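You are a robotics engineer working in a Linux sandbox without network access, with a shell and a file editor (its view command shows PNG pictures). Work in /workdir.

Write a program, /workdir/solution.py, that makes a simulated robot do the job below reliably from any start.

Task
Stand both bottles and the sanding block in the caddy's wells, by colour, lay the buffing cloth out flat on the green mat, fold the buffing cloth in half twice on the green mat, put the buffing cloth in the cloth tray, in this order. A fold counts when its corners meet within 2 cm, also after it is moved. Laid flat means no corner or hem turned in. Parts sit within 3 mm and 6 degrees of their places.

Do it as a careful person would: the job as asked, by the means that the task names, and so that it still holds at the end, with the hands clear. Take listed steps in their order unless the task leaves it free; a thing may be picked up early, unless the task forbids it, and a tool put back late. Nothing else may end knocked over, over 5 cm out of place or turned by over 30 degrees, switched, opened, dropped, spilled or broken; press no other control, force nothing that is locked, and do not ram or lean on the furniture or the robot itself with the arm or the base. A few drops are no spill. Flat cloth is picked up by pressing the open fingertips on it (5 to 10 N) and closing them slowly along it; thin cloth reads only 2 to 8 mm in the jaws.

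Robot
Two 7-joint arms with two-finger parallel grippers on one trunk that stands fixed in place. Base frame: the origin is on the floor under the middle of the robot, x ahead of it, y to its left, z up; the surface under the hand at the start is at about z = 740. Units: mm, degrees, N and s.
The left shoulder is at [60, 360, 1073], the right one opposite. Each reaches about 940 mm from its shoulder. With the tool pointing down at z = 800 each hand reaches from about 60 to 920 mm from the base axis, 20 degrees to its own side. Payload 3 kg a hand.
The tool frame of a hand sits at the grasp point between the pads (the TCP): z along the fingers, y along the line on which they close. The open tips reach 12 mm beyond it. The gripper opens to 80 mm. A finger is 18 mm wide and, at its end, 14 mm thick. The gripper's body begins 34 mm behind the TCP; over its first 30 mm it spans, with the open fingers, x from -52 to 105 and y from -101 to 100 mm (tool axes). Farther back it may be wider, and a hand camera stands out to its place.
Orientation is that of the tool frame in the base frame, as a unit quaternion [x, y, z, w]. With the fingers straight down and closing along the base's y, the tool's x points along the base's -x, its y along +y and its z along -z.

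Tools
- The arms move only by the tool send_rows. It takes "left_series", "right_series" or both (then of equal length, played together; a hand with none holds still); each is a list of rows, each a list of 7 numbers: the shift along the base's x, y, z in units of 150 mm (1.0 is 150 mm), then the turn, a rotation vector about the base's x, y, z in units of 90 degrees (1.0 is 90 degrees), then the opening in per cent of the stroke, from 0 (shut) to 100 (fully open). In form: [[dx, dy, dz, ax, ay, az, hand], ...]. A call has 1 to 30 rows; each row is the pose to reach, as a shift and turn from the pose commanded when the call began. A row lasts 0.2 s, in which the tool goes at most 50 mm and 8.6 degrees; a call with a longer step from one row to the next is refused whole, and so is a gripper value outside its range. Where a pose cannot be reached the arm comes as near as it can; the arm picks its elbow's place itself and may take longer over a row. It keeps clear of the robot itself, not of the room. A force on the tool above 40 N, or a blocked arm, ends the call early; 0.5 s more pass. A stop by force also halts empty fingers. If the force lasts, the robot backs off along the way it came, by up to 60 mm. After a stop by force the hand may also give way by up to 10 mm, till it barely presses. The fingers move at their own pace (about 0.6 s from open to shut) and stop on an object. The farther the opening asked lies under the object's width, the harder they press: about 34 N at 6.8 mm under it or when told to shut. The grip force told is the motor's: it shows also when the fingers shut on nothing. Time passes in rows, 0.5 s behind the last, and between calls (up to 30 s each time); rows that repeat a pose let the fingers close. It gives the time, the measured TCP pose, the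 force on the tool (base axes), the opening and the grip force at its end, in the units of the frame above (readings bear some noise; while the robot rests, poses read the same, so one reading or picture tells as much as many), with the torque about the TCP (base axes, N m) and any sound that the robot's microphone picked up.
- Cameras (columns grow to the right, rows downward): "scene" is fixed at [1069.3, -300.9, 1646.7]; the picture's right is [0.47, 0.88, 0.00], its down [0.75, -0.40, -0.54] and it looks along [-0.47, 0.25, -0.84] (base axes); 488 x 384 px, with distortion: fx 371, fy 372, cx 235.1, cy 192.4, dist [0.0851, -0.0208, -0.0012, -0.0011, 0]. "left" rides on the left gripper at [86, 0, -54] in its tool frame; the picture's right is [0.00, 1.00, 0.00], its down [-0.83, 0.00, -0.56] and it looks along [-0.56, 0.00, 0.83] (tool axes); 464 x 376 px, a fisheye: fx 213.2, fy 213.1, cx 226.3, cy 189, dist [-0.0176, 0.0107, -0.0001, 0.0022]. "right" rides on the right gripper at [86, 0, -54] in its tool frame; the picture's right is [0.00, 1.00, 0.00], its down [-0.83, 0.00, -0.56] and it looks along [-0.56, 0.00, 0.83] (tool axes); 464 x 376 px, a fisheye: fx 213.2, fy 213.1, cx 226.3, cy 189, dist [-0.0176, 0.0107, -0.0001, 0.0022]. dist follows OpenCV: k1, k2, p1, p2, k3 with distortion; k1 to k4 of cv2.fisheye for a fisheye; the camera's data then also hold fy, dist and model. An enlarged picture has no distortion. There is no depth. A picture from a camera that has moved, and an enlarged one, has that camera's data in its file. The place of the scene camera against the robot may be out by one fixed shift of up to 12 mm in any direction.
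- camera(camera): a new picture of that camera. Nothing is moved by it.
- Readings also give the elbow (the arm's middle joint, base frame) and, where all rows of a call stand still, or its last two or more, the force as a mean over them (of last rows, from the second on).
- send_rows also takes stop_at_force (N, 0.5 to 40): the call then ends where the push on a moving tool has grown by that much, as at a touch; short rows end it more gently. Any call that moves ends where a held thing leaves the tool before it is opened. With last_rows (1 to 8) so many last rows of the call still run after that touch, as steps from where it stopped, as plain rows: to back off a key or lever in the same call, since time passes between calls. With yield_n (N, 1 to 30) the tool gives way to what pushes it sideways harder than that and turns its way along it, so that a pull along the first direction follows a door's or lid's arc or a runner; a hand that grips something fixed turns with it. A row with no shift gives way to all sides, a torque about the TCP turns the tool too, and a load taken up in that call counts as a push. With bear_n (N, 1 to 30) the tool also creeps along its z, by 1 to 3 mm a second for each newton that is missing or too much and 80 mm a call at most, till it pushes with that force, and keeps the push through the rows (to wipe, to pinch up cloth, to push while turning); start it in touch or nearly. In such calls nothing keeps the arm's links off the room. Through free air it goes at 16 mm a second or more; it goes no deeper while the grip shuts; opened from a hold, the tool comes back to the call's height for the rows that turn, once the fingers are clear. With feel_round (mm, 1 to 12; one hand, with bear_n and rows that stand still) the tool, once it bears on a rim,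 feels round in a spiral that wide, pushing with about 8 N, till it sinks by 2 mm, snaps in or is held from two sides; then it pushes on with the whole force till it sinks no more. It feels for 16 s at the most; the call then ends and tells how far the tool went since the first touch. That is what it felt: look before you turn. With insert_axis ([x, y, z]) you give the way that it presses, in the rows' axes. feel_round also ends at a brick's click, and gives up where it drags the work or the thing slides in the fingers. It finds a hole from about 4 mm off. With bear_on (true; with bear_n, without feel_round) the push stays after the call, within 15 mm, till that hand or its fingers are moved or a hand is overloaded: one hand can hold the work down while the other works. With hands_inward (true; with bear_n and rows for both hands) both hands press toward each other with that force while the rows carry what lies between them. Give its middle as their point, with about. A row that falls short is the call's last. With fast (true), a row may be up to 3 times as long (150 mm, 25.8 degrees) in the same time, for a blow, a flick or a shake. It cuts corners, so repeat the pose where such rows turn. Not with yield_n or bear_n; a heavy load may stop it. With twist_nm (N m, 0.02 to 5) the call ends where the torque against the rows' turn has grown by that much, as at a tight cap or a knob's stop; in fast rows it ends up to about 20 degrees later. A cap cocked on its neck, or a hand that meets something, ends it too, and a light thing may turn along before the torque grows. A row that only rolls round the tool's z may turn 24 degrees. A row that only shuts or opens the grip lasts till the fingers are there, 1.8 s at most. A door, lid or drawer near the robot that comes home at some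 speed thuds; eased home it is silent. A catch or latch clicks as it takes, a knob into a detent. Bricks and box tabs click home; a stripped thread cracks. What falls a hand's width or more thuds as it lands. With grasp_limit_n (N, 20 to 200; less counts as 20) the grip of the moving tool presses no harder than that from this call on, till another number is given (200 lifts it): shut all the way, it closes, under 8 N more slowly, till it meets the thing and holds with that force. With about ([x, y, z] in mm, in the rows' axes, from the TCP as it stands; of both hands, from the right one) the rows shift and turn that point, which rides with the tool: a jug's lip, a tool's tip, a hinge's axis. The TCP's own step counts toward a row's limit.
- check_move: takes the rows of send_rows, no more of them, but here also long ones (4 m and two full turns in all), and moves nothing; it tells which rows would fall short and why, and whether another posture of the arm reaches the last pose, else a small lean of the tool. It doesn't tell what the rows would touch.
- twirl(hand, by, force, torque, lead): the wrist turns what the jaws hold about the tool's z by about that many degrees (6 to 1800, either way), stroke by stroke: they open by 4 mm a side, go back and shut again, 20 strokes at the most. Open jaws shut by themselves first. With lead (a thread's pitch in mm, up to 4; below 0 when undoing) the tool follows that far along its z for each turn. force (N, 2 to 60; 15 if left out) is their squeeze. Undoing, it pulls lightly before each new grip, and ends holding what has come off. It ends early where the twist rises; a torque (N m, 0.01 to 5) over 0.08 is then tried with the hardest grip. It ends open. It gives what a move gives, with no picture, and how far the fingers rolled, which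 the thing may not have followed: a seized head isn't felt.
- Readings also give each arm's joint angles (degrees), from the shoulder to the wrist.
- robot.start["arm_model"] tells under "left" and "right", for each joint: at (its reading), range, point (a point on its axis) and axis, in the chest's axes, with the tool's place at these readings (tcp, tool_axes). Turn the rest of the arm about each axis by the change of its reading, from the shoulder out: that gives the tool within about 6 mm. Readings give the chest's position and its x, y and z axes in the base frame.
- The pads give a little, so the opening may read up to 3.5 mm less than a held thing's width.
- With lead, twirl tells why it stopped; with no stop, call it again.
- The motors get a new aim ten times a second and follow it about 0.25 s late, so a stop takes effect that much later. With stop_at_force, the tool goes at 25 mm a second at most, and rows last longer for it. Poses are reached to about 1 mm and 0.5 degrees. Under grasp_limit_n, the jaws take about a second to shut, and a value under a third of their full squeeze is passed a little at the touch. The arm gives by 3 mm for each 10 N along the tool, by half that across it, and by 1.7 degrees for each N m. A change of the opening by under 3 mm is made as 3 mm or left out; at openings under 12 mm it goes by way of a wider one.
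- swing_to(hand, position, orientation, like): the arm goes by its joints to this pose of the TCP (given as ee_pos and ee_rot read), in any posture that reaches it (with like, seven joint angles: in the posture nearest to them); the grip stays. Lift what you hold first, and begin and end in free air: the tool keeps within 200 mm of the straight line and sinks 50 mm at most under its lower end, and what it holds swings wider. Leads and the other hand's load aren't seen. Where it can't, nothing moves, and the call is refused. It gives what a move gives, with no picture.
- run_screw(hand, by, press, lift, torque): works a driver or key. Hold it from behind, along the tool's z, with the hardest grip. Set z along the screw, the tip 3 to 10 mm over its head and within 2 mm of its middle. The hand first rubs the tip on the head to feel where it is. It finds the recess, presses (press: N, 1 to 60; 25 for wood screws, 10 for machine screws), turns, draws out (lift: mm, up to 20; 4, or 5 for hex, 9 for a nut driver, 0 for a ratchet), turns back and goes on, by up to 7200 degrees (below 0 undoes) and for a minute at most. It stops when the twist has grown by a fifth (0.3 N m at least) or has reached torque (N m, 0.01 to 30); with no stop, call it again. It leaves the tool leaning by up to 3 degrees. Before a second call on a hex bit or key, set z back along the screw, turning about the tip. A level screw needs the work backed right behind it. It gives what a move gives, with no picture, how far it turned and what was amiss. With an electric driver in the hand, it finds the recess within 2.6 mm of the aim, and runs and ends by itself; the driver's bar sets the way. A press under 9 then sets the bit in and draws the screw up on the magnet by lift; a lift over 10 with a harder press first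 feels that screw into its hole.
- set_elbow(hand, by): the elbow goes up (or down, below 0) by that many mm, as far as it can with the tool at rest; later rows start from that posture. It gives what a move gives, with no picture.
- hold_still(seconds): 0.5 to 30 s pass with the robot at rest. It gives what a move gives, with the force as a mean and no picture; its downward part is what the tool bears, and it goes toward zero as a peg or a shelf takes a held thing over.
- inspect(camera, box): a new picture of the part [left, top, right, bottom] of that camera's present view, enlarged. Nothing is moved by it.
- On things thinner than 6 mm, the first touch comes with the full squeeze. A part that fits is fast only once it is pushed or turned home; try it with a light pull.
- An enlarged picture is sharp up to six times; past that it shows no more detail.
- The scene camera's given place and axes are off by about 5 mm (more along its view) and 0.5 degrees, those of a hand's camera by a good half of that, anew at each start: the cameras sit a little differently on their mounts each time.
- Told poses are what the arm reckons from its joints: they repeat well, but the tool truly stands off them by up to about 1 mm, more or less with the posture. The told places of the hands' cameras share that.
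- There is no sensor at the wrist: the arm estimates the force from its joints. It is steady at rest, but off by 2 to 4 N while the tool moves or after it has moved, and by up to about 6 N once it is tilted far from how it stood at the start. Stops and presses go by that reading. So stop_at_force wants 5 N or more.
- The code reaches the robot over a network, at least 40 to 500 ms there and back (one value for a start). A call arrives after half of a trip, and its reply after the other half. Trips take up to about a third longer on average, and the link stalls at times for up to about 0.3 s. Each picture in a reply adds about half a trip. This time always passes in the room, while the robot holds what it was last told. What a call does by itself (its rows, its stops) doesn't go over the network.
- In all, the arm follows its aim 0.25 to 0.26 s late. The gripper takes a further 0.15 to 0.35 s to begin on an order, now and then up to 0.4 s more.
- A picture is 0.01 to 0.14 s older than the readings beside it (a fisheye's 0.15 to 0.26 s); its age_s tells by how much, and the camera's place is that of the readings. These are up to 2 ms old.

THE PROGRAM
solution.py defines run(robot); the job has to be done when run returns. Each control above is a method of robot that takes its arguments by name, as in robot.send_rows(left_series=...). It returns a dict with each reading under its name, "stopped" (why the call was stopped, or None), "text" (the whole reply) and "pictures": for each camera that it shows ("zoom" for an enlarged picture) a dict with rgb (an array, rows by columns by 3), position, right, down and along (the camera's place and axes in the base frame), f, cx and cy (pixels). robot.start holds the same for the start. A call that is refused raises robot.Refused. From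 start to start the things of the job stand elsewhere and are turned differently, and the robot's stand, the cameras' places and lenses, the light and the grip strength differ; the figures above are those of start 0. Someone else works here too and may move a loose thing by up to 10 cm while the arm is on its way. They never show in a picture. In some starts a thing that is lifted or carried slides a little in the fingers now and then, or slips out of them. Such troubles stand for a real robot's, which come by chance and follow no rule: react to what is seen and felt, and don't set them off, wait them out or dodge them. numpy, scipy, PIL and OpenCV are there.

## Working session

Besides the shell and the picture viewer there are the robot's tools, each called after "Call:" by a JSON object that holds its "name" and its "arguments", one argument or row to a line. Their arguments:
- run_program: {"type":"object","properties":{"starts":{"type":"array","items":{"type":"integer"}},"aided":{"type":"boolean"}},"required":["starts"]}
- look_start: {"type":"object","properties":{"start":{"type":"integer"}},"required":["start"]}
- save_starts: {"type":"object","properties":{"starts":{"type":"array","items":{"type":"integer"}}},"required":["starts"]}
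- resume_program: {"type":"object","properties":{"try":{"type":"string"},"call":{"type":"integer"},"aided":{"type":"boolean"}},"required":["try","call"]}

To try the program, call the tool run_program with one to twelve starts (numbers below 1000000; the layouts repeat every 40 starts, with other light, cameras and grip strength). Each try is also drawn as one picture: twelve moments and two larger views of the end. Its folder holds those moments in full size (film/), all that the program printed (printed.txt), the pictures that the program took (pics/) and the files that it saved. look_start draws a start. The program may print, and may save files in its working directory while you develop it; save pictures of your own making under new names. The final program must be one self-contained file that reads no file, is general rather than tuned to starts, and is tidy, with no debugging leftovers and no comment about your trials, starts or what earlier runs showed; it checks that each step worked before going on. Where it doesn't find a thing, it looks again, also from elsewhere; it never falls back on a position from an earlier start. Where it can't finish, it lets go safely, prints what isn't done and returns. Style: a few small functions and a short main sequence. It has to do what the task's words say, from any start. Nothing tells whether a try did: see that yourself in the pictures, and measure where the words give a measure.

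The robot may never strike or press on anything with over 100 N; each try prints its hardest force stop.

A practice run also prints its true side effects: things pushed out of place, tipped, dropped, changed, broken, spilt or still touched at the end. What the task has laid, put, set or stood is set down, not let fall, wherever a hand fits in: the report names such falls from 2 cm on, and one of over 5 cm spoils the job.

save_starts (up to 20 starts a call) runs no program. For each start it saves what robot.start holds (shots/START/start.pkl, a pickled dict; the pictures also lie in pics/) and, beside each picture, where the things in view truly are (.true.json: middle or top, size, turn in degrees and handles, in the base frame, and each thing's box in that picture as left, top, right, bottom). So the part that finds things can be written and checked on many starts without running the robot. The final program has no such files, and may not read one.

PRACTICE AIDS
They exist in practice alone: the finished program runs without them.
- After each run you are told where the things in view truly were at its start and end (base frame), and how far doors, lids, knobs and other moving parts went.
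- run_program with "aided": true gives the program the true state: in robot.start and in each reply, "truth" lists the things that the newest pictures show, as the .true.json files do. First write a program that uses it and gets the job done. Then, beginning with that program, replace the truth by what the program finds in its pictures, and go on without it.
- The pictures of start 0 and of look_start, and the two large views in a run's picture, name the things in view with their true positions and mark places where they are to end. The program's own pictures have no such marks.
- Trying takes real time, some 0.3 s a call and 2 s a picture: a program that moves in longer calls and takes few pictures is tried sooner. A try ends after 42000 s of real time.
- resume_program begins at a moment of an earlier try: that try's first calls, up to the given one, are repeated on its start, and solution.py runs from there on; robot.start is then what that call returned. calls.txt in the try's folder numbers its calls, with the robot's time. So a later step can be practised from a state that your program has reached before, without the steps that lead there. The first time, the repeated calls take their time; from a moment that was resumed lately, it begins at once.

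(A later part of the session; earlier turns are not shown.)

```bash
cd /workdir && ls src dev runs && wc -l src/*.py && cat src/a_core.py
```

```text
dev:
base.py
col.py
dbg.py
e1.py
e2.py
e3.py
e4.py
e5.py
e6.py
e7.py
e8.py
e9.py
m1.png
m2.png
meas.py
mont.py
t1.py
t2.py
t3.py
t4.py
tab.py
tab2.py
vp.py
vt.py

runs:
002_start0
003_start0
003_start1
003_start2
003_start3
004_start0
005_start0
005_start1
005_start10
005_start19
005_start2
005_start3
006_start0
006_start1
006_start2
006_start3
007_start3
008_start3
009_start0
009_start1
009_start5
010_start1
010_start14
010_start15
010_start16
010_start6
011_start1
011_start15
011_start7
012_start10
012_start11
012_start14
012_start16
012_start6
012_start7
013_start10
013_start11
013_start18
013_start2
013_start54

src:
a_core.py
b_see.py
c1_partsee.py
c2_parts.py
d_clothsee.py
e_spread.py
  251 src/a_core.py
  187 src/b_see.py
  203 src/c1_partsee.py
  204 src/c2_parts.py
  101 src/d_clothsee.py
  162 src/e_spread.py
 1108 total
import itertools

import cv2
import numpy as np
from scipy import ndimage, optimize
from scipy.spatial.transform import Rotation as Rot

HANDS = ('left', 'right')
SIDE = {'left': 1, 'right': -1}
OTHER = {'left': 'right', 'right': 'left'}
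SHOULDER = {h: np.array([60.0, 360.0 * SIDE[h], 1073.0]) for h in HANDS}
ARM_SPAN = 703.0        # shoulder to wrist, a little short of the stretched arm
TIP = 12.0              # fingertips beyond the TCP
BENCH = 740.0
MAT = 742.0
TRAY_SIZE, TRAY_FLOOR, TRAY_RIM = 210.0, 744.0, 765.0
CLEAR = 1190.0          # TCP height above everything on the bench
LENS = np.array([86.0, 0.0, -54.0])     # hand camera in the tool frame


class Failed(Exception):
    """A step could not be done."""


# ---------------------------------------------------------------- geometry

def norm(v):
    return float(np.linalg.norm(v))


def unit(v):
    return np.asarray(v, float) / (norm(v) + 1e-9)


def wrap(angle, period=360):
    return (angle + period / 2) % period - period / 2


def heading(v):
    return float(np.degrees(np.arctan2(v[1], v[0])))


def way(angle):
    return np.array([np.cos(np.radians(angle)), np.sin(np.radians(angle))])


def left_of(v):
    return np.array([-v[1], v[0]])


class Rect:
    """A rectangle on the bench; its axis u points away from the robot, v to the left."""

    def __init__(self, centre, angle, size):
        quarter = round(angle / 90)
        self.centre, self.angle = np.asarray(centre[:2], float), angle - 90 * quarter
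        self.size = np.array(size[::-1] if quarter % 2 else size, float)
        self.axes = np.array([way(self.angle), way(self.angle + 90)])

    def at(self, u, v):
        return self.centre + np.array([u, v]) @ self.axes

    def local(self, xy):
        return (np.asarray(xy) - self.centre) @ self.axes.T

    def inset(self, xy):
        """How far inside the border points lie."""
        return (self.size / 2 - np.abs(self.local(xy))).min(-1)


def pose(xy, z, yaw=0.0, lean=(0, 0), gap=80.0):
    """A hand's pose: place, turn about the vertical, the way the fingers lean (degrees), opening."""
    return np.array([xy[0], xy[1], z, yaw, lean[0], lean[1], gap], float)


def changed(q, xy=None, z=None, yaw=None, lean=None, gap=None):
    q = q.copy()
    for where, value in ((slice(0, 2), xy), (2, z), (3, yaw), (slice(4, 6), lean), (6, gap)):
        if value is not None:
            q[where] = value
    return q


def tool_rot(q):
    return (Rot.from_rotvec([q[5], -q[4], 0], degrees=True) * Rot.from_euler('z', q[3], degrees=True)
            * Rot.from_quat([0, 1, 0, 0]))


def finger_way(q):
    tilt = np.radians(np.hypot(q[4], q[5]))
    return np.array([*unit(q[4:6]) * np.sin(tilt), -np.cos(tilt)])


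def outward(hand, xy):
    return unit(np.asarray(xy[:2]) - SHOULDER[hand][:2])


def nearer_hand(xy):
    return 'left' if xy[1] > 0 else 'right'


def stretch(hand, q):
    """Distance from the shoulder to the wrist that a pose needs."""
    axis = finger_way(q)
    v = q[:3] - 207 * axis - SHOULDER[hand]
    along = v @ axis
    return float(np.hypot(along, norm(v - along * axis) - 88))


def leaned_out(hand, q, span=ARM_SPAN):
    """The pose with the fingers leaning outward as far as the arm's length calls for."""
    best = q
    for extra in range(1, 60):
        if stretch(hand, best) <= span:
            break
        trial = changed(q, lean=q[4:6] + extra * outward(hand, q))
        if stretch(hand, trial) > stretch(hand, best):
            break
        best = trial
    return best


def easy_yaw(hand, xy):
    """The yaw at which the last joint is in the middle of its range."""
    return heading(outward(hand, xy)) - 45 * SIDE[hand]


def yaw_for(hand, xy, yaw, period=360):
    return easy_yaw(hand, xy) + wrap(yaw - easy_yaw(hand, xy), period)


def clearance(q, points):
    """How near the fingers, the gripper's body, its camera and the wrist come to any of the points,
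    and all but the fingers to the bench."""
    axes = tool_rot(q).as_matrix()
    local = (points - q[:3]) @ axes
    local[:, 1] = np.abs(local[:, 1])
    pad = q[6] / 2
    boxes = np.array([[(-9, pad, -12), (9, pad + 15, TIP)], [(-12, pad, -34), (12, pad + 28, -12)],
                      [(-36, -101, -110), (36, 101, -34)], [(-52, -32, -110), (105, 32, -34)],
                      [(-60, -60, -280), (60, 60, -110)]])
    outside = np.maximum(boxes[:, None, 0] - local, local - boxes[:, None, 1])
    above = q[2] - BENCH + (boxes[2:] * axes[2]).min(1).sum(1).min()
    return float(min(above, (np.linalg.norm(np.maximum(outside, 0), axis=2) + np.minimum(outside.max(2), 0)).min()))


def awkwardness(hand, q, obstacles):
    """A cost that is small for a roomy pose in easy reach, and over 100 for one that cannot be taken."""
    room, far = clearance(q, obstacles), stretch(hand, q)
    twist = abs(q[3] - easy_yaw(hand, q))
    return (max(0, 20 - room) + 30 * max(0, 6 - room) + 0.2 * max(0, far - ARM_SPAN + 25) + 10 * max(0, far - ARM_SPAN)
            + 0.02 * twist + 4 * max(0, twist - 140))


# ---------------------------------------------------------------- the arms

class Rig:
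    """Moves the hands through absolute poses and keeps the newest readings."""

    def __init__(self, robot):
        self.robot = robot
        self.read = robot.start
        self.mount = {h: np.zeros(6) for h in HANDS}
        self.aim = {h: self.measured(h, min(self.opening(h), 80.0)) for h in HANDS}

    def pos(self, hand):
        return np.array(self.read[hand + '_ee_pos'], float)

    def rot(self, hand):
        return Rot.from_quat(self.read[hand + '_ee_rot'])

    def opening(self, hand):
        return float(self.read[hand + '_opening'])

    def measured(self, hand, gap):
        p, axis = self.pos(hand), self.rot(hand).apply([0, 0, 1])
        q = pose(p, p[2], 0, unit(axis[:2]) * np.degrees(np.arccos(np.clip(-axis[2], -1, 1))), gap)
        roll = (tool_rot(q).inv() * self.rot(hand)).as_rotvec(degrees=True)[2]
        return changed(q, yaw=yaw_for(hand, p, -roll))

    def trace(self, ways, step, span):
        """Poses, one a row, along straight lines through each hand's waypoints."""
        now = {h: self.measured(h, self.aim[h][6]) for h in ways}
        rows = {h: [] for h in ways}
        for i in range(max(len(w) for w in ways.values())):
            goal = {h: w[min(i, len(w) - 1)] for h, w in ways.items()}
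            part = np.linspace(0, 1, 41)
            fine = {h: np.array([leaned_out(h, now[h] + (goal[h] - now[h]) * t, span) if t else now[h] for t in part])
                    for h in ways}
            cost = np.full(40, 1e-4)
            for path in fine.values():
                d = np.diff(path, axis=0)
                turn = np.hypot(d[:, 3], np.hypot(d[:, 4], d[:, 5])) + 0.3 * np.hypot(d[:, 4], d[:, 5])
                cost = np.maximum(cost, np.maximum(np.linalg.norm(d[:, :3], axis=1) / step, turn / 7.8))
            run = np.r_[0, np.cumsum(cost)]
            marks = np.linspace(0, run[-1], int(np.ceil(run[-1])) + 1)[1:]
            for h, path in fine.items():
                rows[h] += list(np.array([np.interp(marks, run, column) for column in path.T]).T)
                now[h] = path[-1]
        return rows

    def move(self, ways, step=45.0, hold=0, exact=False, **options):
        """ways: {hand: [pose, ...]}. Unless exact, far hands lean outward. Returns why it was stopped, or None."""
        rows = {h: r + [r[-1]] * hold for h, r in self.trace(ways, step, np.inf if exact else ARM_SPAN).items()}
        base = {h: (self.pos(h), self.rot(h)) for h in ways}
        for first in range(0, len(next(iter(rows.values()))), 30):
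            series = {}
            for h in ways:
                part, (p, r) = rows[h][first:first + 30], base[h]
                series[h + '_series'] = [
                    [*((q[:3] - p) / 150).tolist(), *((tool_rot(q) * r.inv()).as_rotvec(degrees=True) / 90).tolist(),
                     float(np.clip(q[6] / 0.8, 0, 100))] for q in part]
                base[h] = (part[-1][:3], tool_rot(part[-1]))
            self.read = self.robot.send_rows(**series, **options)
            if self.read['stopped']:
                break
        for h in ways:
            self.aim[h] = ways[h][-1].copy()
        return self.read['stopped']

    def rise(self, hand, z):
        return self.move({hand: [changed(self.measured(hand, self.aim[hand][6]), z=z)]}, step=25, exact=True)

    def tuck_elbow(self, hand, angle, slack=18):
        """Swings the elbow this far inward from upright, with the tool at rest."""
        joints = list(self.read[hand + '_joint angles'])
        if abs(joints[2] + angle) > slack:
            t = self.read['t']; j = list(joints)
            joints[0], joints[2] = joints[0] + joints[2] + angle, -angle
            try:
                self.read = self.robot.swing_to(hand=hand, position=self.pos(hand).tolist(),
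                                                orientation=self.rot(hand).as_quat().tolist(), like=joints)
            except self.robot.Refused as e:
                log('refused', e)
            log('elbow', hand, j, '->', self.read[hand + '_joint angles'], round(self.read['t'] - t, 1), self.read['stopped'])

    def grip(self, hands, gaps, **options):
        """Takes the fingers through these openings, a row each, with the hands at rest."""
        rows = [[0, 0, 0, 0, 0, 0, float(g / 0.8)] for g in gaps]
        self.read = self.robot.send_rows(**{h + '_series': rows for h in hands}, **options)
        for h in hands:
            self.aim[h][6] = gaps[-1]
        return self.read['stopped']


def parked(hand):
    return pose((520, 330 * SIDE[hand]), CLEAR)


def park(rig, hands=HANDS):
    rig.move({h: [changed(rig.aim[h], z=max(rig.aim[h][2], 950)), parked(h)] for h in hands})
```

```bash
cd /workdir && cat src/b_see.py src/c1_partsee.py
```

```text
# ---------------------------------------------------------------- cameras

def project(cam, points):
    d = np.atleast_2d(np.asarray(points, float)) - cam['position']
    x, y, z = d @ cam['right'], d @ cam['down'], d @ cam['along']
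    k = cam.get('dist')
    if k is not None and cam.get('model') == 'fisheye':
        r = np.hypot(x, y) + 1e-9
        t = np.arctan2(r, z)
        scale = t * np.polyval([k[3], k[2], k[1], k[0], 1], t * t) / r
        a, b = x * scale, y * scale
    else:
        a, b = x / np.maximum(z, 1), y / np.maximum(z, 1)
        if k is not None:
            r2 = np.minimum(a * a + b * b, 2.0)
            scale = np.polyval([k[4], k[1], k[0], 1], r2)
            a, b = (a * scale + 2 * k[2] * a * b + k[3] * (r2 + 2 * a * a),
                    b * scale + k[2] * (r2 + 2 * b * b) + 2 * k[3] * a * b)
    return np.stack([cam['f'] * a + cam['cx'], cam.get('fy', cam['f']) * b + cam['cy']], 1)


def turned(cam, turn, position):
    return dict(cam, position=position, **{a: turn.apply(np.array(cam[a])) for a in ('right', 'down', 'along')})


def remounted(cam, mount):
    """A hand's camera shifted (mm) and turned (degrees) in the tool's axes."""
    shift, turn = cam['tool'].apply(np.reshape(mount, (2, 3)))
    return turned(cam, Rot.from_rotvec(turn, degrees=True), cam['position'] + shift)


def picture(rig, hand, points=None):
    """A picture of a hand's camera; with points, an enlarged one of the part that holds them."""
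    if points is None:
        cam = rig.robot.camera(camera=hand)['pictures'][hand]
    else:
        start = rig.robot.start
        whole = turned(start['pictures'][hand], rig.rot(hand) * Rot.from_quat(start[hand + '_ee_rot']).inv(),
                       rig.pos(hand) + rig.rot(hand).apply(LENS))
        size, uv = np.array(whole['rgb'].shape[1::-1]), project(whole, points)
        low, high = np.clip(uv.min(0), 0, size - 24), np.clip(uv.max(0) + 1, 24, size)
        box = [int(v) for v in (*low, *np.maximum(high, low + 24))]
        cam = rig.robot.inspect(camera=hand, box=box)['pictures']['zoom']
    return remounted(dict(cam, tool=rig.rot(hand)), rig.mount[hand])


def view_pose(target, distance, yaw, lean=(0, 0)):
    """A pose that has the target in the part of the hand camera's picture that the fingers leave free."""
    q = pose((0, 0), 0, yaw, lean)
    sight = np.array([-np.sin(np.radians(18)), 0, np.cos(np.radians(18))])
    q[:3] = np.asarray(target) - tool_rot(q).apply(LENS + distance * sight)
    return q


def hsv(rgb):
    """Hue in degrees, saturation and value from 0 to 1."""
    return cv2.split(cv2.cvtColor(rgb.astype(np.float32) / 255, cv2.COLOR_RGB2HSV))


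class Plan:
    """A picture laid onto a level plane: a square map round a point."""

    def __init__(self, cam, centre, half, z, grain=1.0):
        self.cam, self.grain, self.origin = cam, grain, np.asarray(centre[:2], float) - half
        steps = np.arange(0, 2 * half, grain)
        self.x, self.y = np.meshgrid(self.origin[0] + steps, self.origin[1] + steps)
        self.points = np.stack([self.x.ravel(), self.y.ravel(), np.full(self.x.size, z)], 1)
        uv = project(cam, self.points).astype(np.float32).reshape(*self.x.shape, 2)
        height, width = cam['rgb'].shape[:2]
        self.seen = (uv[..., 0] >= 0) & (uv[..., 0] <= width - 1) & (uv[..., 1] >= 0) & (uv[..., 1] <= height - 1)
        self.rgb = cv2.remap(cam['rgb'], uv, None, cv2.INTER_LINEAR)

    def place(self, pixels):
        return self.origin + np.asarray(pixels, float).reshape(-1, 2) * self.grain

    def sample(self, image, xy):
        return ndimage.map_coordinates(image, ((np.atleast_2d(xy) - self.origin) / self.grain).T[::-1],
                                       order=1, mode='nearest')


# ---------------------------------------------------------------- finding rigid things

def box_body(length, width, low, high):
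    return np.array([[a * length / 2, b * width / 2, z] for a in (-1, 1) for b in (-1, 1) for z in (low, high)])


def round_body(diameter, low, high):
    return np.array([[*way(a) * diameter / 2, z] for a in range(0, 360, 10) for z in (low, high)])


def put(body, place):
    """A body's points at a place: x, y, z and the turn about the vertical."""
    c, s = way(place[3])
    return body @ np.array([[c, s, 0], [-s, c, 0], [0, 0, 1]]) + place[:3]


def colour_mask(rgb, colour):
    hue, sat, val = hsv(cv2.GaussianBlur(rgb, (0, 0), 0.6))
    if colour == 'dark':
        return (val < 0.16) | ((val < 0.68) & (sat < np.maximum(0.2, 0.75 - 1.2 * val)))
    if colour == 'yellow':      # pale in the light, a deep brown in the shade
        return (hue > np.minimum(16 + 28 * val, 33)) & (hue < 70) & (sat > np.clip(1.5 - hue / 50, 0.35, 0.72)) & (val > 0.1)
    middle, spread, least = {'green': (135, 45, 0.25), 'blue': (215, 25, 0.3), 'red': (354, 17, 0.45)}[colour]
    return (np.abs(wrap(hue - middle)) < spread) & (sat > least) & (val > 0.08)


def find_edges(cam, mask, body, place, reach, count=64):
    """Follows a convex body's silhouette and finds the border of its colour within reach (mm) of it.
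    Returns the body's points, and for each the line in the picture that it should fall on, scaled to mm."""
    uv = project(cam, put(body, place))
    hull = cv2.convexHull(uv.astype(np.float32), returnPoints=False)[:, 0]
    hull = np.r_[hull, hull[0]]
    sides = np.diff(uv[hull], axis=0)
    run = np.r_[0, np.cumsum(np.linalg.norm(sides, axis=1))]
    marks = (np.arange(count) + 0.5) * run[-1] / count
    own = np.stack([np.interp(marks, run, c) for c in body[hull].T], 1)
    normal = sides[np.searchsorted(run, marks) - 1][:, ::-1] * [1, -1]
    normal /= np.linalg.norm(normal, axis=1, keepdims=True)
    scale = norm(put(body, place).mean(0) - cam['position']) / cam['f']
    steps = np.arange(-reach / scale - 2, reach / scale + 2, 0.5)
    between = steps[:-1] + 0.25
    start = project(cam, put(own, place))
    lines = (start[:, None] + steps[:, None] * normal[:, None]).astype(np.float32)
    inside = cv2.remap(mask.astype(np.float32), lines, None, cv2.INTER_LINEAR, borderMode=cv2.BORDER_REPLICATE) > 0.5
    border = inside[:, :-1] & ~inside[:, 1:] & (np.abs(between) <= reach / scale)
    nearest = between[np.where(border, np.abs(between), np.inf).argmin(1)]
    shades = cv2.remap(cam['rgb'].astype(np.float32), lines, None, cv2.INTER_LINEAR)
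    weight = ((np.diff(shades, axis=1) ** 2).sum(2) + 1e-6) * (np.abs(between - nearest[:, None]) <= 1.5)
    offset = (normal * start).sum(1) + weight @ between / weight.sum(1)
    found = border.any(1)
    return own[found], scale * normal[found], scale * offset[found]


def fit(views, place, reaches=(12, 6, 3), with_mount=False):
    """Fits bodies that share one place to pictures, if asked together with the camera's mount.
    views: (camera, mask, body). Returns the place, the share of the silhouettes found there, and the mount."""
    views = [(cam, ndimage.binary_fill_holes(mask), body) for cam, mask, body in views]
    trust = np.array([1e-3, 1e-3, 1e-2, 0.5, 0.5, 0.5, 5, 5, 5])[:9 if with_mount else 3]

    def unpack(x):
        cams = [remounted(cam, x[3:]) if with_mount else cam for cam, _, _ in views]
        return np.asarray(place, float) + [x[0], x[1], 0, x[2]], cams

    def misfit(x):
        at, cams = unpack(x)
        return np.concatenate([(project(cam, put(own, at)) * normal).sum(1) - offset
                               for cam, (own, normal, offset) in zip(cams, edges)])

    x = np.zeros(len(trust))
    for reach in reaches:
        at, cams = unpack(x)
        edges = [find_edges(cam, mask, body, at, reach) for cam, (_, mask, body) in zip(cams, views)]
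        x = optimize.least_squares(lambda x: np.r_[trust * x, np.arctan(misfit(x) * 2 / reach) * reach / 2],
                                   x, max_nfev=20).x
    at, cams = unpack(x)
    tolerance = max(1.5, 1.3 * norm(at[:3] - cams[0]['position']) / cams[0]['f'])
    return at, (np.abs(misfit(x)) < tolerance).sum() / (64 * len(views)), x[3:]


def find_sheet(cams, colour, size, z):
    """A rectangular patch of one colour and about this size, from the camera that is nearest to it."""
    found = []
    for cam in cams:
        plan = Plan(cam, (680, 0), 800, z, 2.5)
        mask = ndimage.binary_opening(colour_mask(plan.rgb, colour), iterations=3)
        for contour in cv2.findContours(mask.astype(np.uint8), cv2.RETR_EXTERNAL, cv2.CHAIN_APPROX_SIMPLE)[0]:
            points = plan.place(contour).astype(np.float32)
            centre, sides, angle = cv2.minAreaRect(points)
            if max(abs(s / size - 1) for s in sides) < 0.14 and cv2.contourArea(points) > 0.6 * size ** 2:
                found.append((norm(centre - cam['position'][:2]), Rect(centre, angle, sides)))
    return min(found, key=lambda f: f[0])[1] if found else None


def survey(rig):
    """Finds the mat and the tray from high above."""
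    mat = tray = None
    for shift in ((0, 0), (90, -90), (-70, 60)):
        rig.move({h: [changed(rig.aim[h], z=CLEAR), changed(parked(h), xy=parked(h)[:2] + shift * np.array([1, SIDE[h]]))]
                  for h in HANDS}, hold=1)
        cams = [picture(rig, h) for h in HANDS]
        mat = mat or find_sheet(cams, 'green', 380, MAT)
        tray = tray or find_sheet(cams, 'blue', TRAY_SIZE, TRAY_RIM - 6)
        if mat and tray:
            return mat, tray
    raise Failed('the tray was not found' if mat else 'the mat was not found')


# ---------------------------------------------------------------- seeing the caddy and its parts

WELL_FLOOR, WELL_RIM = BENCH + 8, BENCH + 28
PLATE = box_body(190, 72, 0, 8)
ELBOW_IN = 40           # the elbow is swung toward the mat, away from what stands beyond the caddy


class Shape:
    """One way in which a part can rest: its coloured body, and its convex pieces with 1 for the coloured ones.
    A fallen part has its top toward its own x."""

    def __init__(self, body, pieces=None, fallen=False):
        self.body, self.pieces, self.fallen = body, pieces or [(body, 1)], fallen
        self.size, self.top = np.ptp(body, axis=0), max(p[:, 2].max() for p, _ in self.pieces)
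        self.round = len(body) > 8 and not fallen
        if len(body) > 8:
            self.skin = np.vstack([p[1::4] for p, _ in self.pieces] + [body[::6]])
        else:
            self.skin = np.array([(2 * a + b) / 3 for a in body[1::2] for b in body[1::2]])


class Part:
    """A thing for the caddy, with its well's place along the caddy and that well's sleeve."""

    def __init__(self, name, colour, shapes, well, sleeve):
        self.name, self.colour, self.shapes, self.well = name, colour, shapes, well
        self.sleeve = sleeve + [well, 0, 0]
        self.shape, self.place, self.dropped = shapes[0], None, False

    def seat(self, caddy):
        return np.array([*(caddy[:2] + self.well * way(caddy[3])), WELL_FLOOR, caddy[3]])


def bottle(name, colour, width, label, shoulder, well):
    def lying(points):
        return points[:, ::-1] + [-shoulder / 2, 0, width / 2]

    body = round_body(width, 1, shoulder)
    pieces = [(round_body(width, 0, 31), 1), (round_body(width, 31, label), 0),
              (round_body(width, label, shoulder), 1), (round_body(22, shoulder + 8, shoulder + 24), 0)]
    shapes = [Shape(body, pieces), Shape(lying(body), [(lying(p), c) for p, c in pieces], True)]
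    return Part(name, colour, shapes, well, round_body(width + 9.8, 8, 28))


def make_parts():
    block = [Shape(box_body(49.5, 29.5, 0, 46)), Shape(box_body(46, 49.5, 0, 30), fallen=True)]
    return [Part('sanding block', 'yellow', block, -58, box_body(59, 39, 8, 28)),
            bottle('sealant bottle', 'red', 34, 59, 68, 4), bottle('polish bottle', 'green', 44, 64, 76, 62)]


def likeness(cam, mask, pieces):
    """How well a colour's mask agrees with pieces that are put in their places, from 0 to 1."""
    drawn, near = np.zeros((2, *mask.shape), np.uint8)
    for distance, points, shade in sorted(((norm(p.mean(0) - cam['position']), p, c) for p, c in pieces),
                                          key=lambda e: -e[0]):
        hull = cv2.convexHull(np.clip(project(cam, points), -999, 999).round().astype(np.int32))
        cv2.fillConvexPoly(drawn, hull, shade)
        cv2.polylines(cv2.fillConvexPoly(near, hull, 1), [hull], True, 1, int(12 * cam['f'] / distance) + 1)
    seen = mask & near
    cross = cv2.getStructuringElement(cv2.MORPH_CROSS, (3, 3))
    return float(np.prod([(a & cv2.dilate(b, cross)).sum() / max(a.sum(), 1) for a, b in ((seen, drawn), (drawn, seen))]))


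def fit_part(cam, mask, shape, guess):
    """The likeness and the place of a part's shape, fitted from a guess."""
    place = fit([(cam, mask, shape.body)], guess, (16, 10, 6, 3))[0]
    return likeness(cam, mask, [(put(p, place), c) for p, c in shape.pieces]), place


def spot_part(cam, part, caddy, mat):
    """Notes where and how a part rests on the bench. Tells whether it was found."""
    mask = colour_mask(cam['rgb'], part.colour)
    plan = Plan(cam, caddy, 450, BENCH + 0.6 * part.shapes[0].size[2], 2.0)
    patches = ndimage.binary_fill_holes(colour_mask(plan.rgb, part.colour) & plan.seen).astype(np.uint8)
    patches &= 1 - cv2.dilate(cv2.erode(patches, np.ones((35, 35))), np.ones((55, 55)))
    patches = ndimage.binary_opening(patches).astype(np.float32)
    blobs = cv2.GaussianBlur(patches, (0, 0), 9) - cv2.GaussianBlur(patches, (0, 0), 20)
    rows, columns = np.nonzero((blobs == ndimage.maximum_filter(blobs, 15)) & (blobs > 0.05))
    spots = plan.place(np.c_[columns, rows])
    best = 0.5
    for shape in part.shapes if part.dropped else part.shapes[:1]:
        turns = (0,) if shape.round else range(0, 360 if len(shape.pieces) > 1 else 180, 45)
        for xy, turn in itertools.product(sorted(spots, key=lambda s: norm(s - caddy[:2]))[:6], turns):
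            score, place = fit_part(cam, mask, shape, [*xy, BENCH, turn])
            score -= max(0, norm(place[:2] - caddy[:2]) - 280) / 700
            if score > best and norm(place[:2] - part.seat(caddy)[:2]) > 35:
                best, part.shape, part.place = score, shape, place
    log('  ', part.name, part.place is not None and part.place.round(1), round(best, 2), part.shape.fallen)
    return best > 0.5


def spot_clutter(cam, caddy, mat):
    """Points over the large dark things beyond the caddy, and a fence before the rest of the bench."""
    plan = Plan(cam, caddy, 480, BENCH, 4.0)
    dark = ndimage.binary_closing(colour_mask(plan.rgb, 'dark') & plan.seen, iterations=2)
    dark = ndimage.binary_dilation(ndimage.binary_opening(dark, iterations=5), iterations=12, mask=dark)
    dark = ndimage.binary_dilation(dark, iterations=2)
    border = plan.points[(dark & ~ndimage.binary_erosion(dark)).ravel()][::3]
    beyond = mat.axes[1] * np.sign(mat.local(caddy[:2])[1])
    border = border[(border[:, :2] - caddy[:2]) @ beyond > 150]
    fence = [[*(caddy[:2] + u * mat.axes[0] + 305 * beyond), z] for u in range(-480, 481, 40) for z in (900, 1000, 1100)]
    return np.vstack([border + [0, 0, z] for z in (40, 85, 130)] + [fence])


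def caddy_views(cams, parts):
    bodies = [('dark', PLATE)] + [(p.colour, p.sleeve) for p in parts]
    return [(cam, colour_mask(cam['rgb'], colour), body) for cam in cams for colour, body in bodies]


def spot_caddy(cam, parts, around):
    """The place of the dark plate that bears the coloured wells, or None."""
    plan = Plan(cam, around, 280, WELL_FLOOR, 3.0)
    cover = plan.seen * np.maximum(colour_mask(plan.rgb, 'dark'),
                                   0.6 * np.max([colour_mask(plan.rgb, p.colour) for p in parts], 0))
    cells = np.stack(np.mgrid[-40:41, -40:41][::-1], -1) * plan.grain
    scores = []
    for turn in range(0, 180, 6):
        inset = Rect((0, 0), turn, np.ptp(PLATE, axis=0)[:2]).inset(cells)
        plate, margin = inset > 0, (inset < -4) & (inset > -20)
        scores.append(cv2.filter2D(cover, -1, plate / plate.sum() - margin / margin.sum()))
    turn, row, column = np.unravel_index(np.argmax(scores), np.shape(scores))
    place, share, _ = max((fit(caddy_views([cam], parts), [*plan.place([column, row])[0], BENCH, 6 * turn + flip])
                           for flip in (0, 180)), key=lambda f: f[1])
    log('caddy', place.round(1), round(share, 2), np.max(scores).round(2))
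    return place if share > 0.25 else None


def look_over_parts(rig, hand, centre, attempt):
    """A wide picture of the bench round a point; each attempt takes it from another place."""
    out = outward(hand, centre)
    target = centre + (20, 90, -70)[attempt % 3] * out + (0, 60, -60)[attempt % 3] * left_of(out)
    rig.move({hand: [changed(rig.aim[hand], z=max(rig.aim[hand][2], 1050)),
                     view_pose([*target, BENCH], 530, heading(out))]}, hold=1)
    rig.tuck_elbow(hand, ELBOW_IN)
    return picture(rig, hand, put(box_body(620, 520, 0, 0), [*centre, BENCH, heading(out)]) if attempt < 3 else None)


def look_closely(rig, hand, place, body, turn=0, lean=0, distance=280):
    out = outward(hand, place)
    q = view_pose([*place[:2], WELL_RIM], distance, heading(out) - SIDE[hand] * turn, lean * out)
    rig.move({hand: [q]}, hold=2)
    return picture(rig, hand, put(body, place))


def calibrate(rig, hand, parts, caddy):
    """Views the empty caddy from three sides, which tells how the camera sits on the hand."""
    cams = [look_closely(rig, hand, caddy, box_body(220, 100, 0, 30), *view)
            for view in ((150, 28, 260), (80, 10, 220), (0, 0, 280))]
    place, share, mount = fit(caddy_views(cams, parts), caddy, (12, 6, 3, 2), with_mount=True)
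    log('calibrated', place.round(1), round(share, 2), mount.round(2))
    if share > 0.6:
        rig.mount[hand] += mount
    return share > 0.6


def check_caddy(rig, hand, parts, loose, caddy):
    """A close look at the caddy. Returns its exact place and the parts that are not in their wells."""
    def seated(part):
        mask, sleeve = colour_mask(cam['rgb'], part.colour), [(put(part.sleeve, caddy), 1)]
        home, perched = (likeness(cam, mask, sleeve + [(put(p + [0, 0, z], part.seat(caddy)), c)
                                                       for p, c in part.shapes[0].pieces]) for z in (0, 20))
        log('   seated?', part.name, round(home, 2), round(perched, 2), round(likeness(cam, mask, sleeve), 2))
        return home > max(0.5, perched - 0.05, likeness(cam, mask, sleeve))

    cam = look_closely(rig, hand, caddy, box_body(220, 100, 0, 100), 70, 10)
    dbg_pic(rig, 'close')
    caddy = fit(caddy_views([cam], parts), caddy)[0]
    loose = [p for p in parts if not seated(p)]
    caddy = fit(caddy_views([cam], loose), caddy, (4, 2))[0]
    log('close', caddy.round(1), rig.robot.T.get('polishing caddy', {}).get('centre'))
    for part in set(parts) - set(loose):
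        part.shape, part.place = part.shapes[0], part.seat(caddy)
    return caddy, loose


def find_block_top(rig, hand, part):
    """Looks round a block that has fallen for the face with the lettering, which is its top."""
    out = heading(outward(hand, part.place))
    first = wrap(SIDE[hand] * (out - part.place[3]) + 45 + 45, 90) - 45
    cams = [look_closely(rig, hand, part.place, box_body(80, 80, 0, 50), turn, 0, 190) for turn in (first, first + 180)]
    dbg_pic(rig, 'blocktop')
    views = [(cam, colour_mask(cam['rgb'], part.colour)) for cam in cams]
    on_end = Shape(box_body(46, 29.5, 0, 49.5), fallen=True)
    (place, _, _), shape = max(((fit([(*v, s.body) for v in views], part.place + [0, 0, 0, turn]), s)
                                for s in part.shapes + [on_end] for turn in (0, 90)), key=lambda f: f[0][1])
    grid = np.stack(np.mgrid[-0.35:0.35:30j, -0.35:0.35:30j], -1).reshape(-1, 2)
    ink = {}
    for axis, sign, turn in ((2, 1, None), (0, 1, 0), (1, 1, 90), (0, -1, 180), (1, -1, 270)):
        face = put((np.insert(grid, axis, sign / 2, 1) + [0, 0, 0.5]) * shape.size, place)
        normal = face.mean(0) - put(shape.body, place).mean(0)
        cam = max(cams, key=lambda c: unit(c['position'] - face.mean(0)) @ normal)
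        shade = ndimage.map_coordinates(cam['rgb'][..., 0].astype(float), project(cam, face).T[::-1], order=1)
        ink[turn] = np.mean(shade < 0.62 * np.median(shade))
    turn = max(ink, key=ink.get)
    log('ink', {k: round(float(v), 3) for k, v in ink.items()}, shape.size, place.round())
    if ink[turn] < 0.02:
        part.shape, part.place = Shape(shape.body, fallen=True), place
    elif turn is None:
        part.shape, part.place = part.shapes[0], place
    else:
        part.shape, part.place = on_end if shape.top > 40 else shape, place + [0, 0, 0, turn]
```

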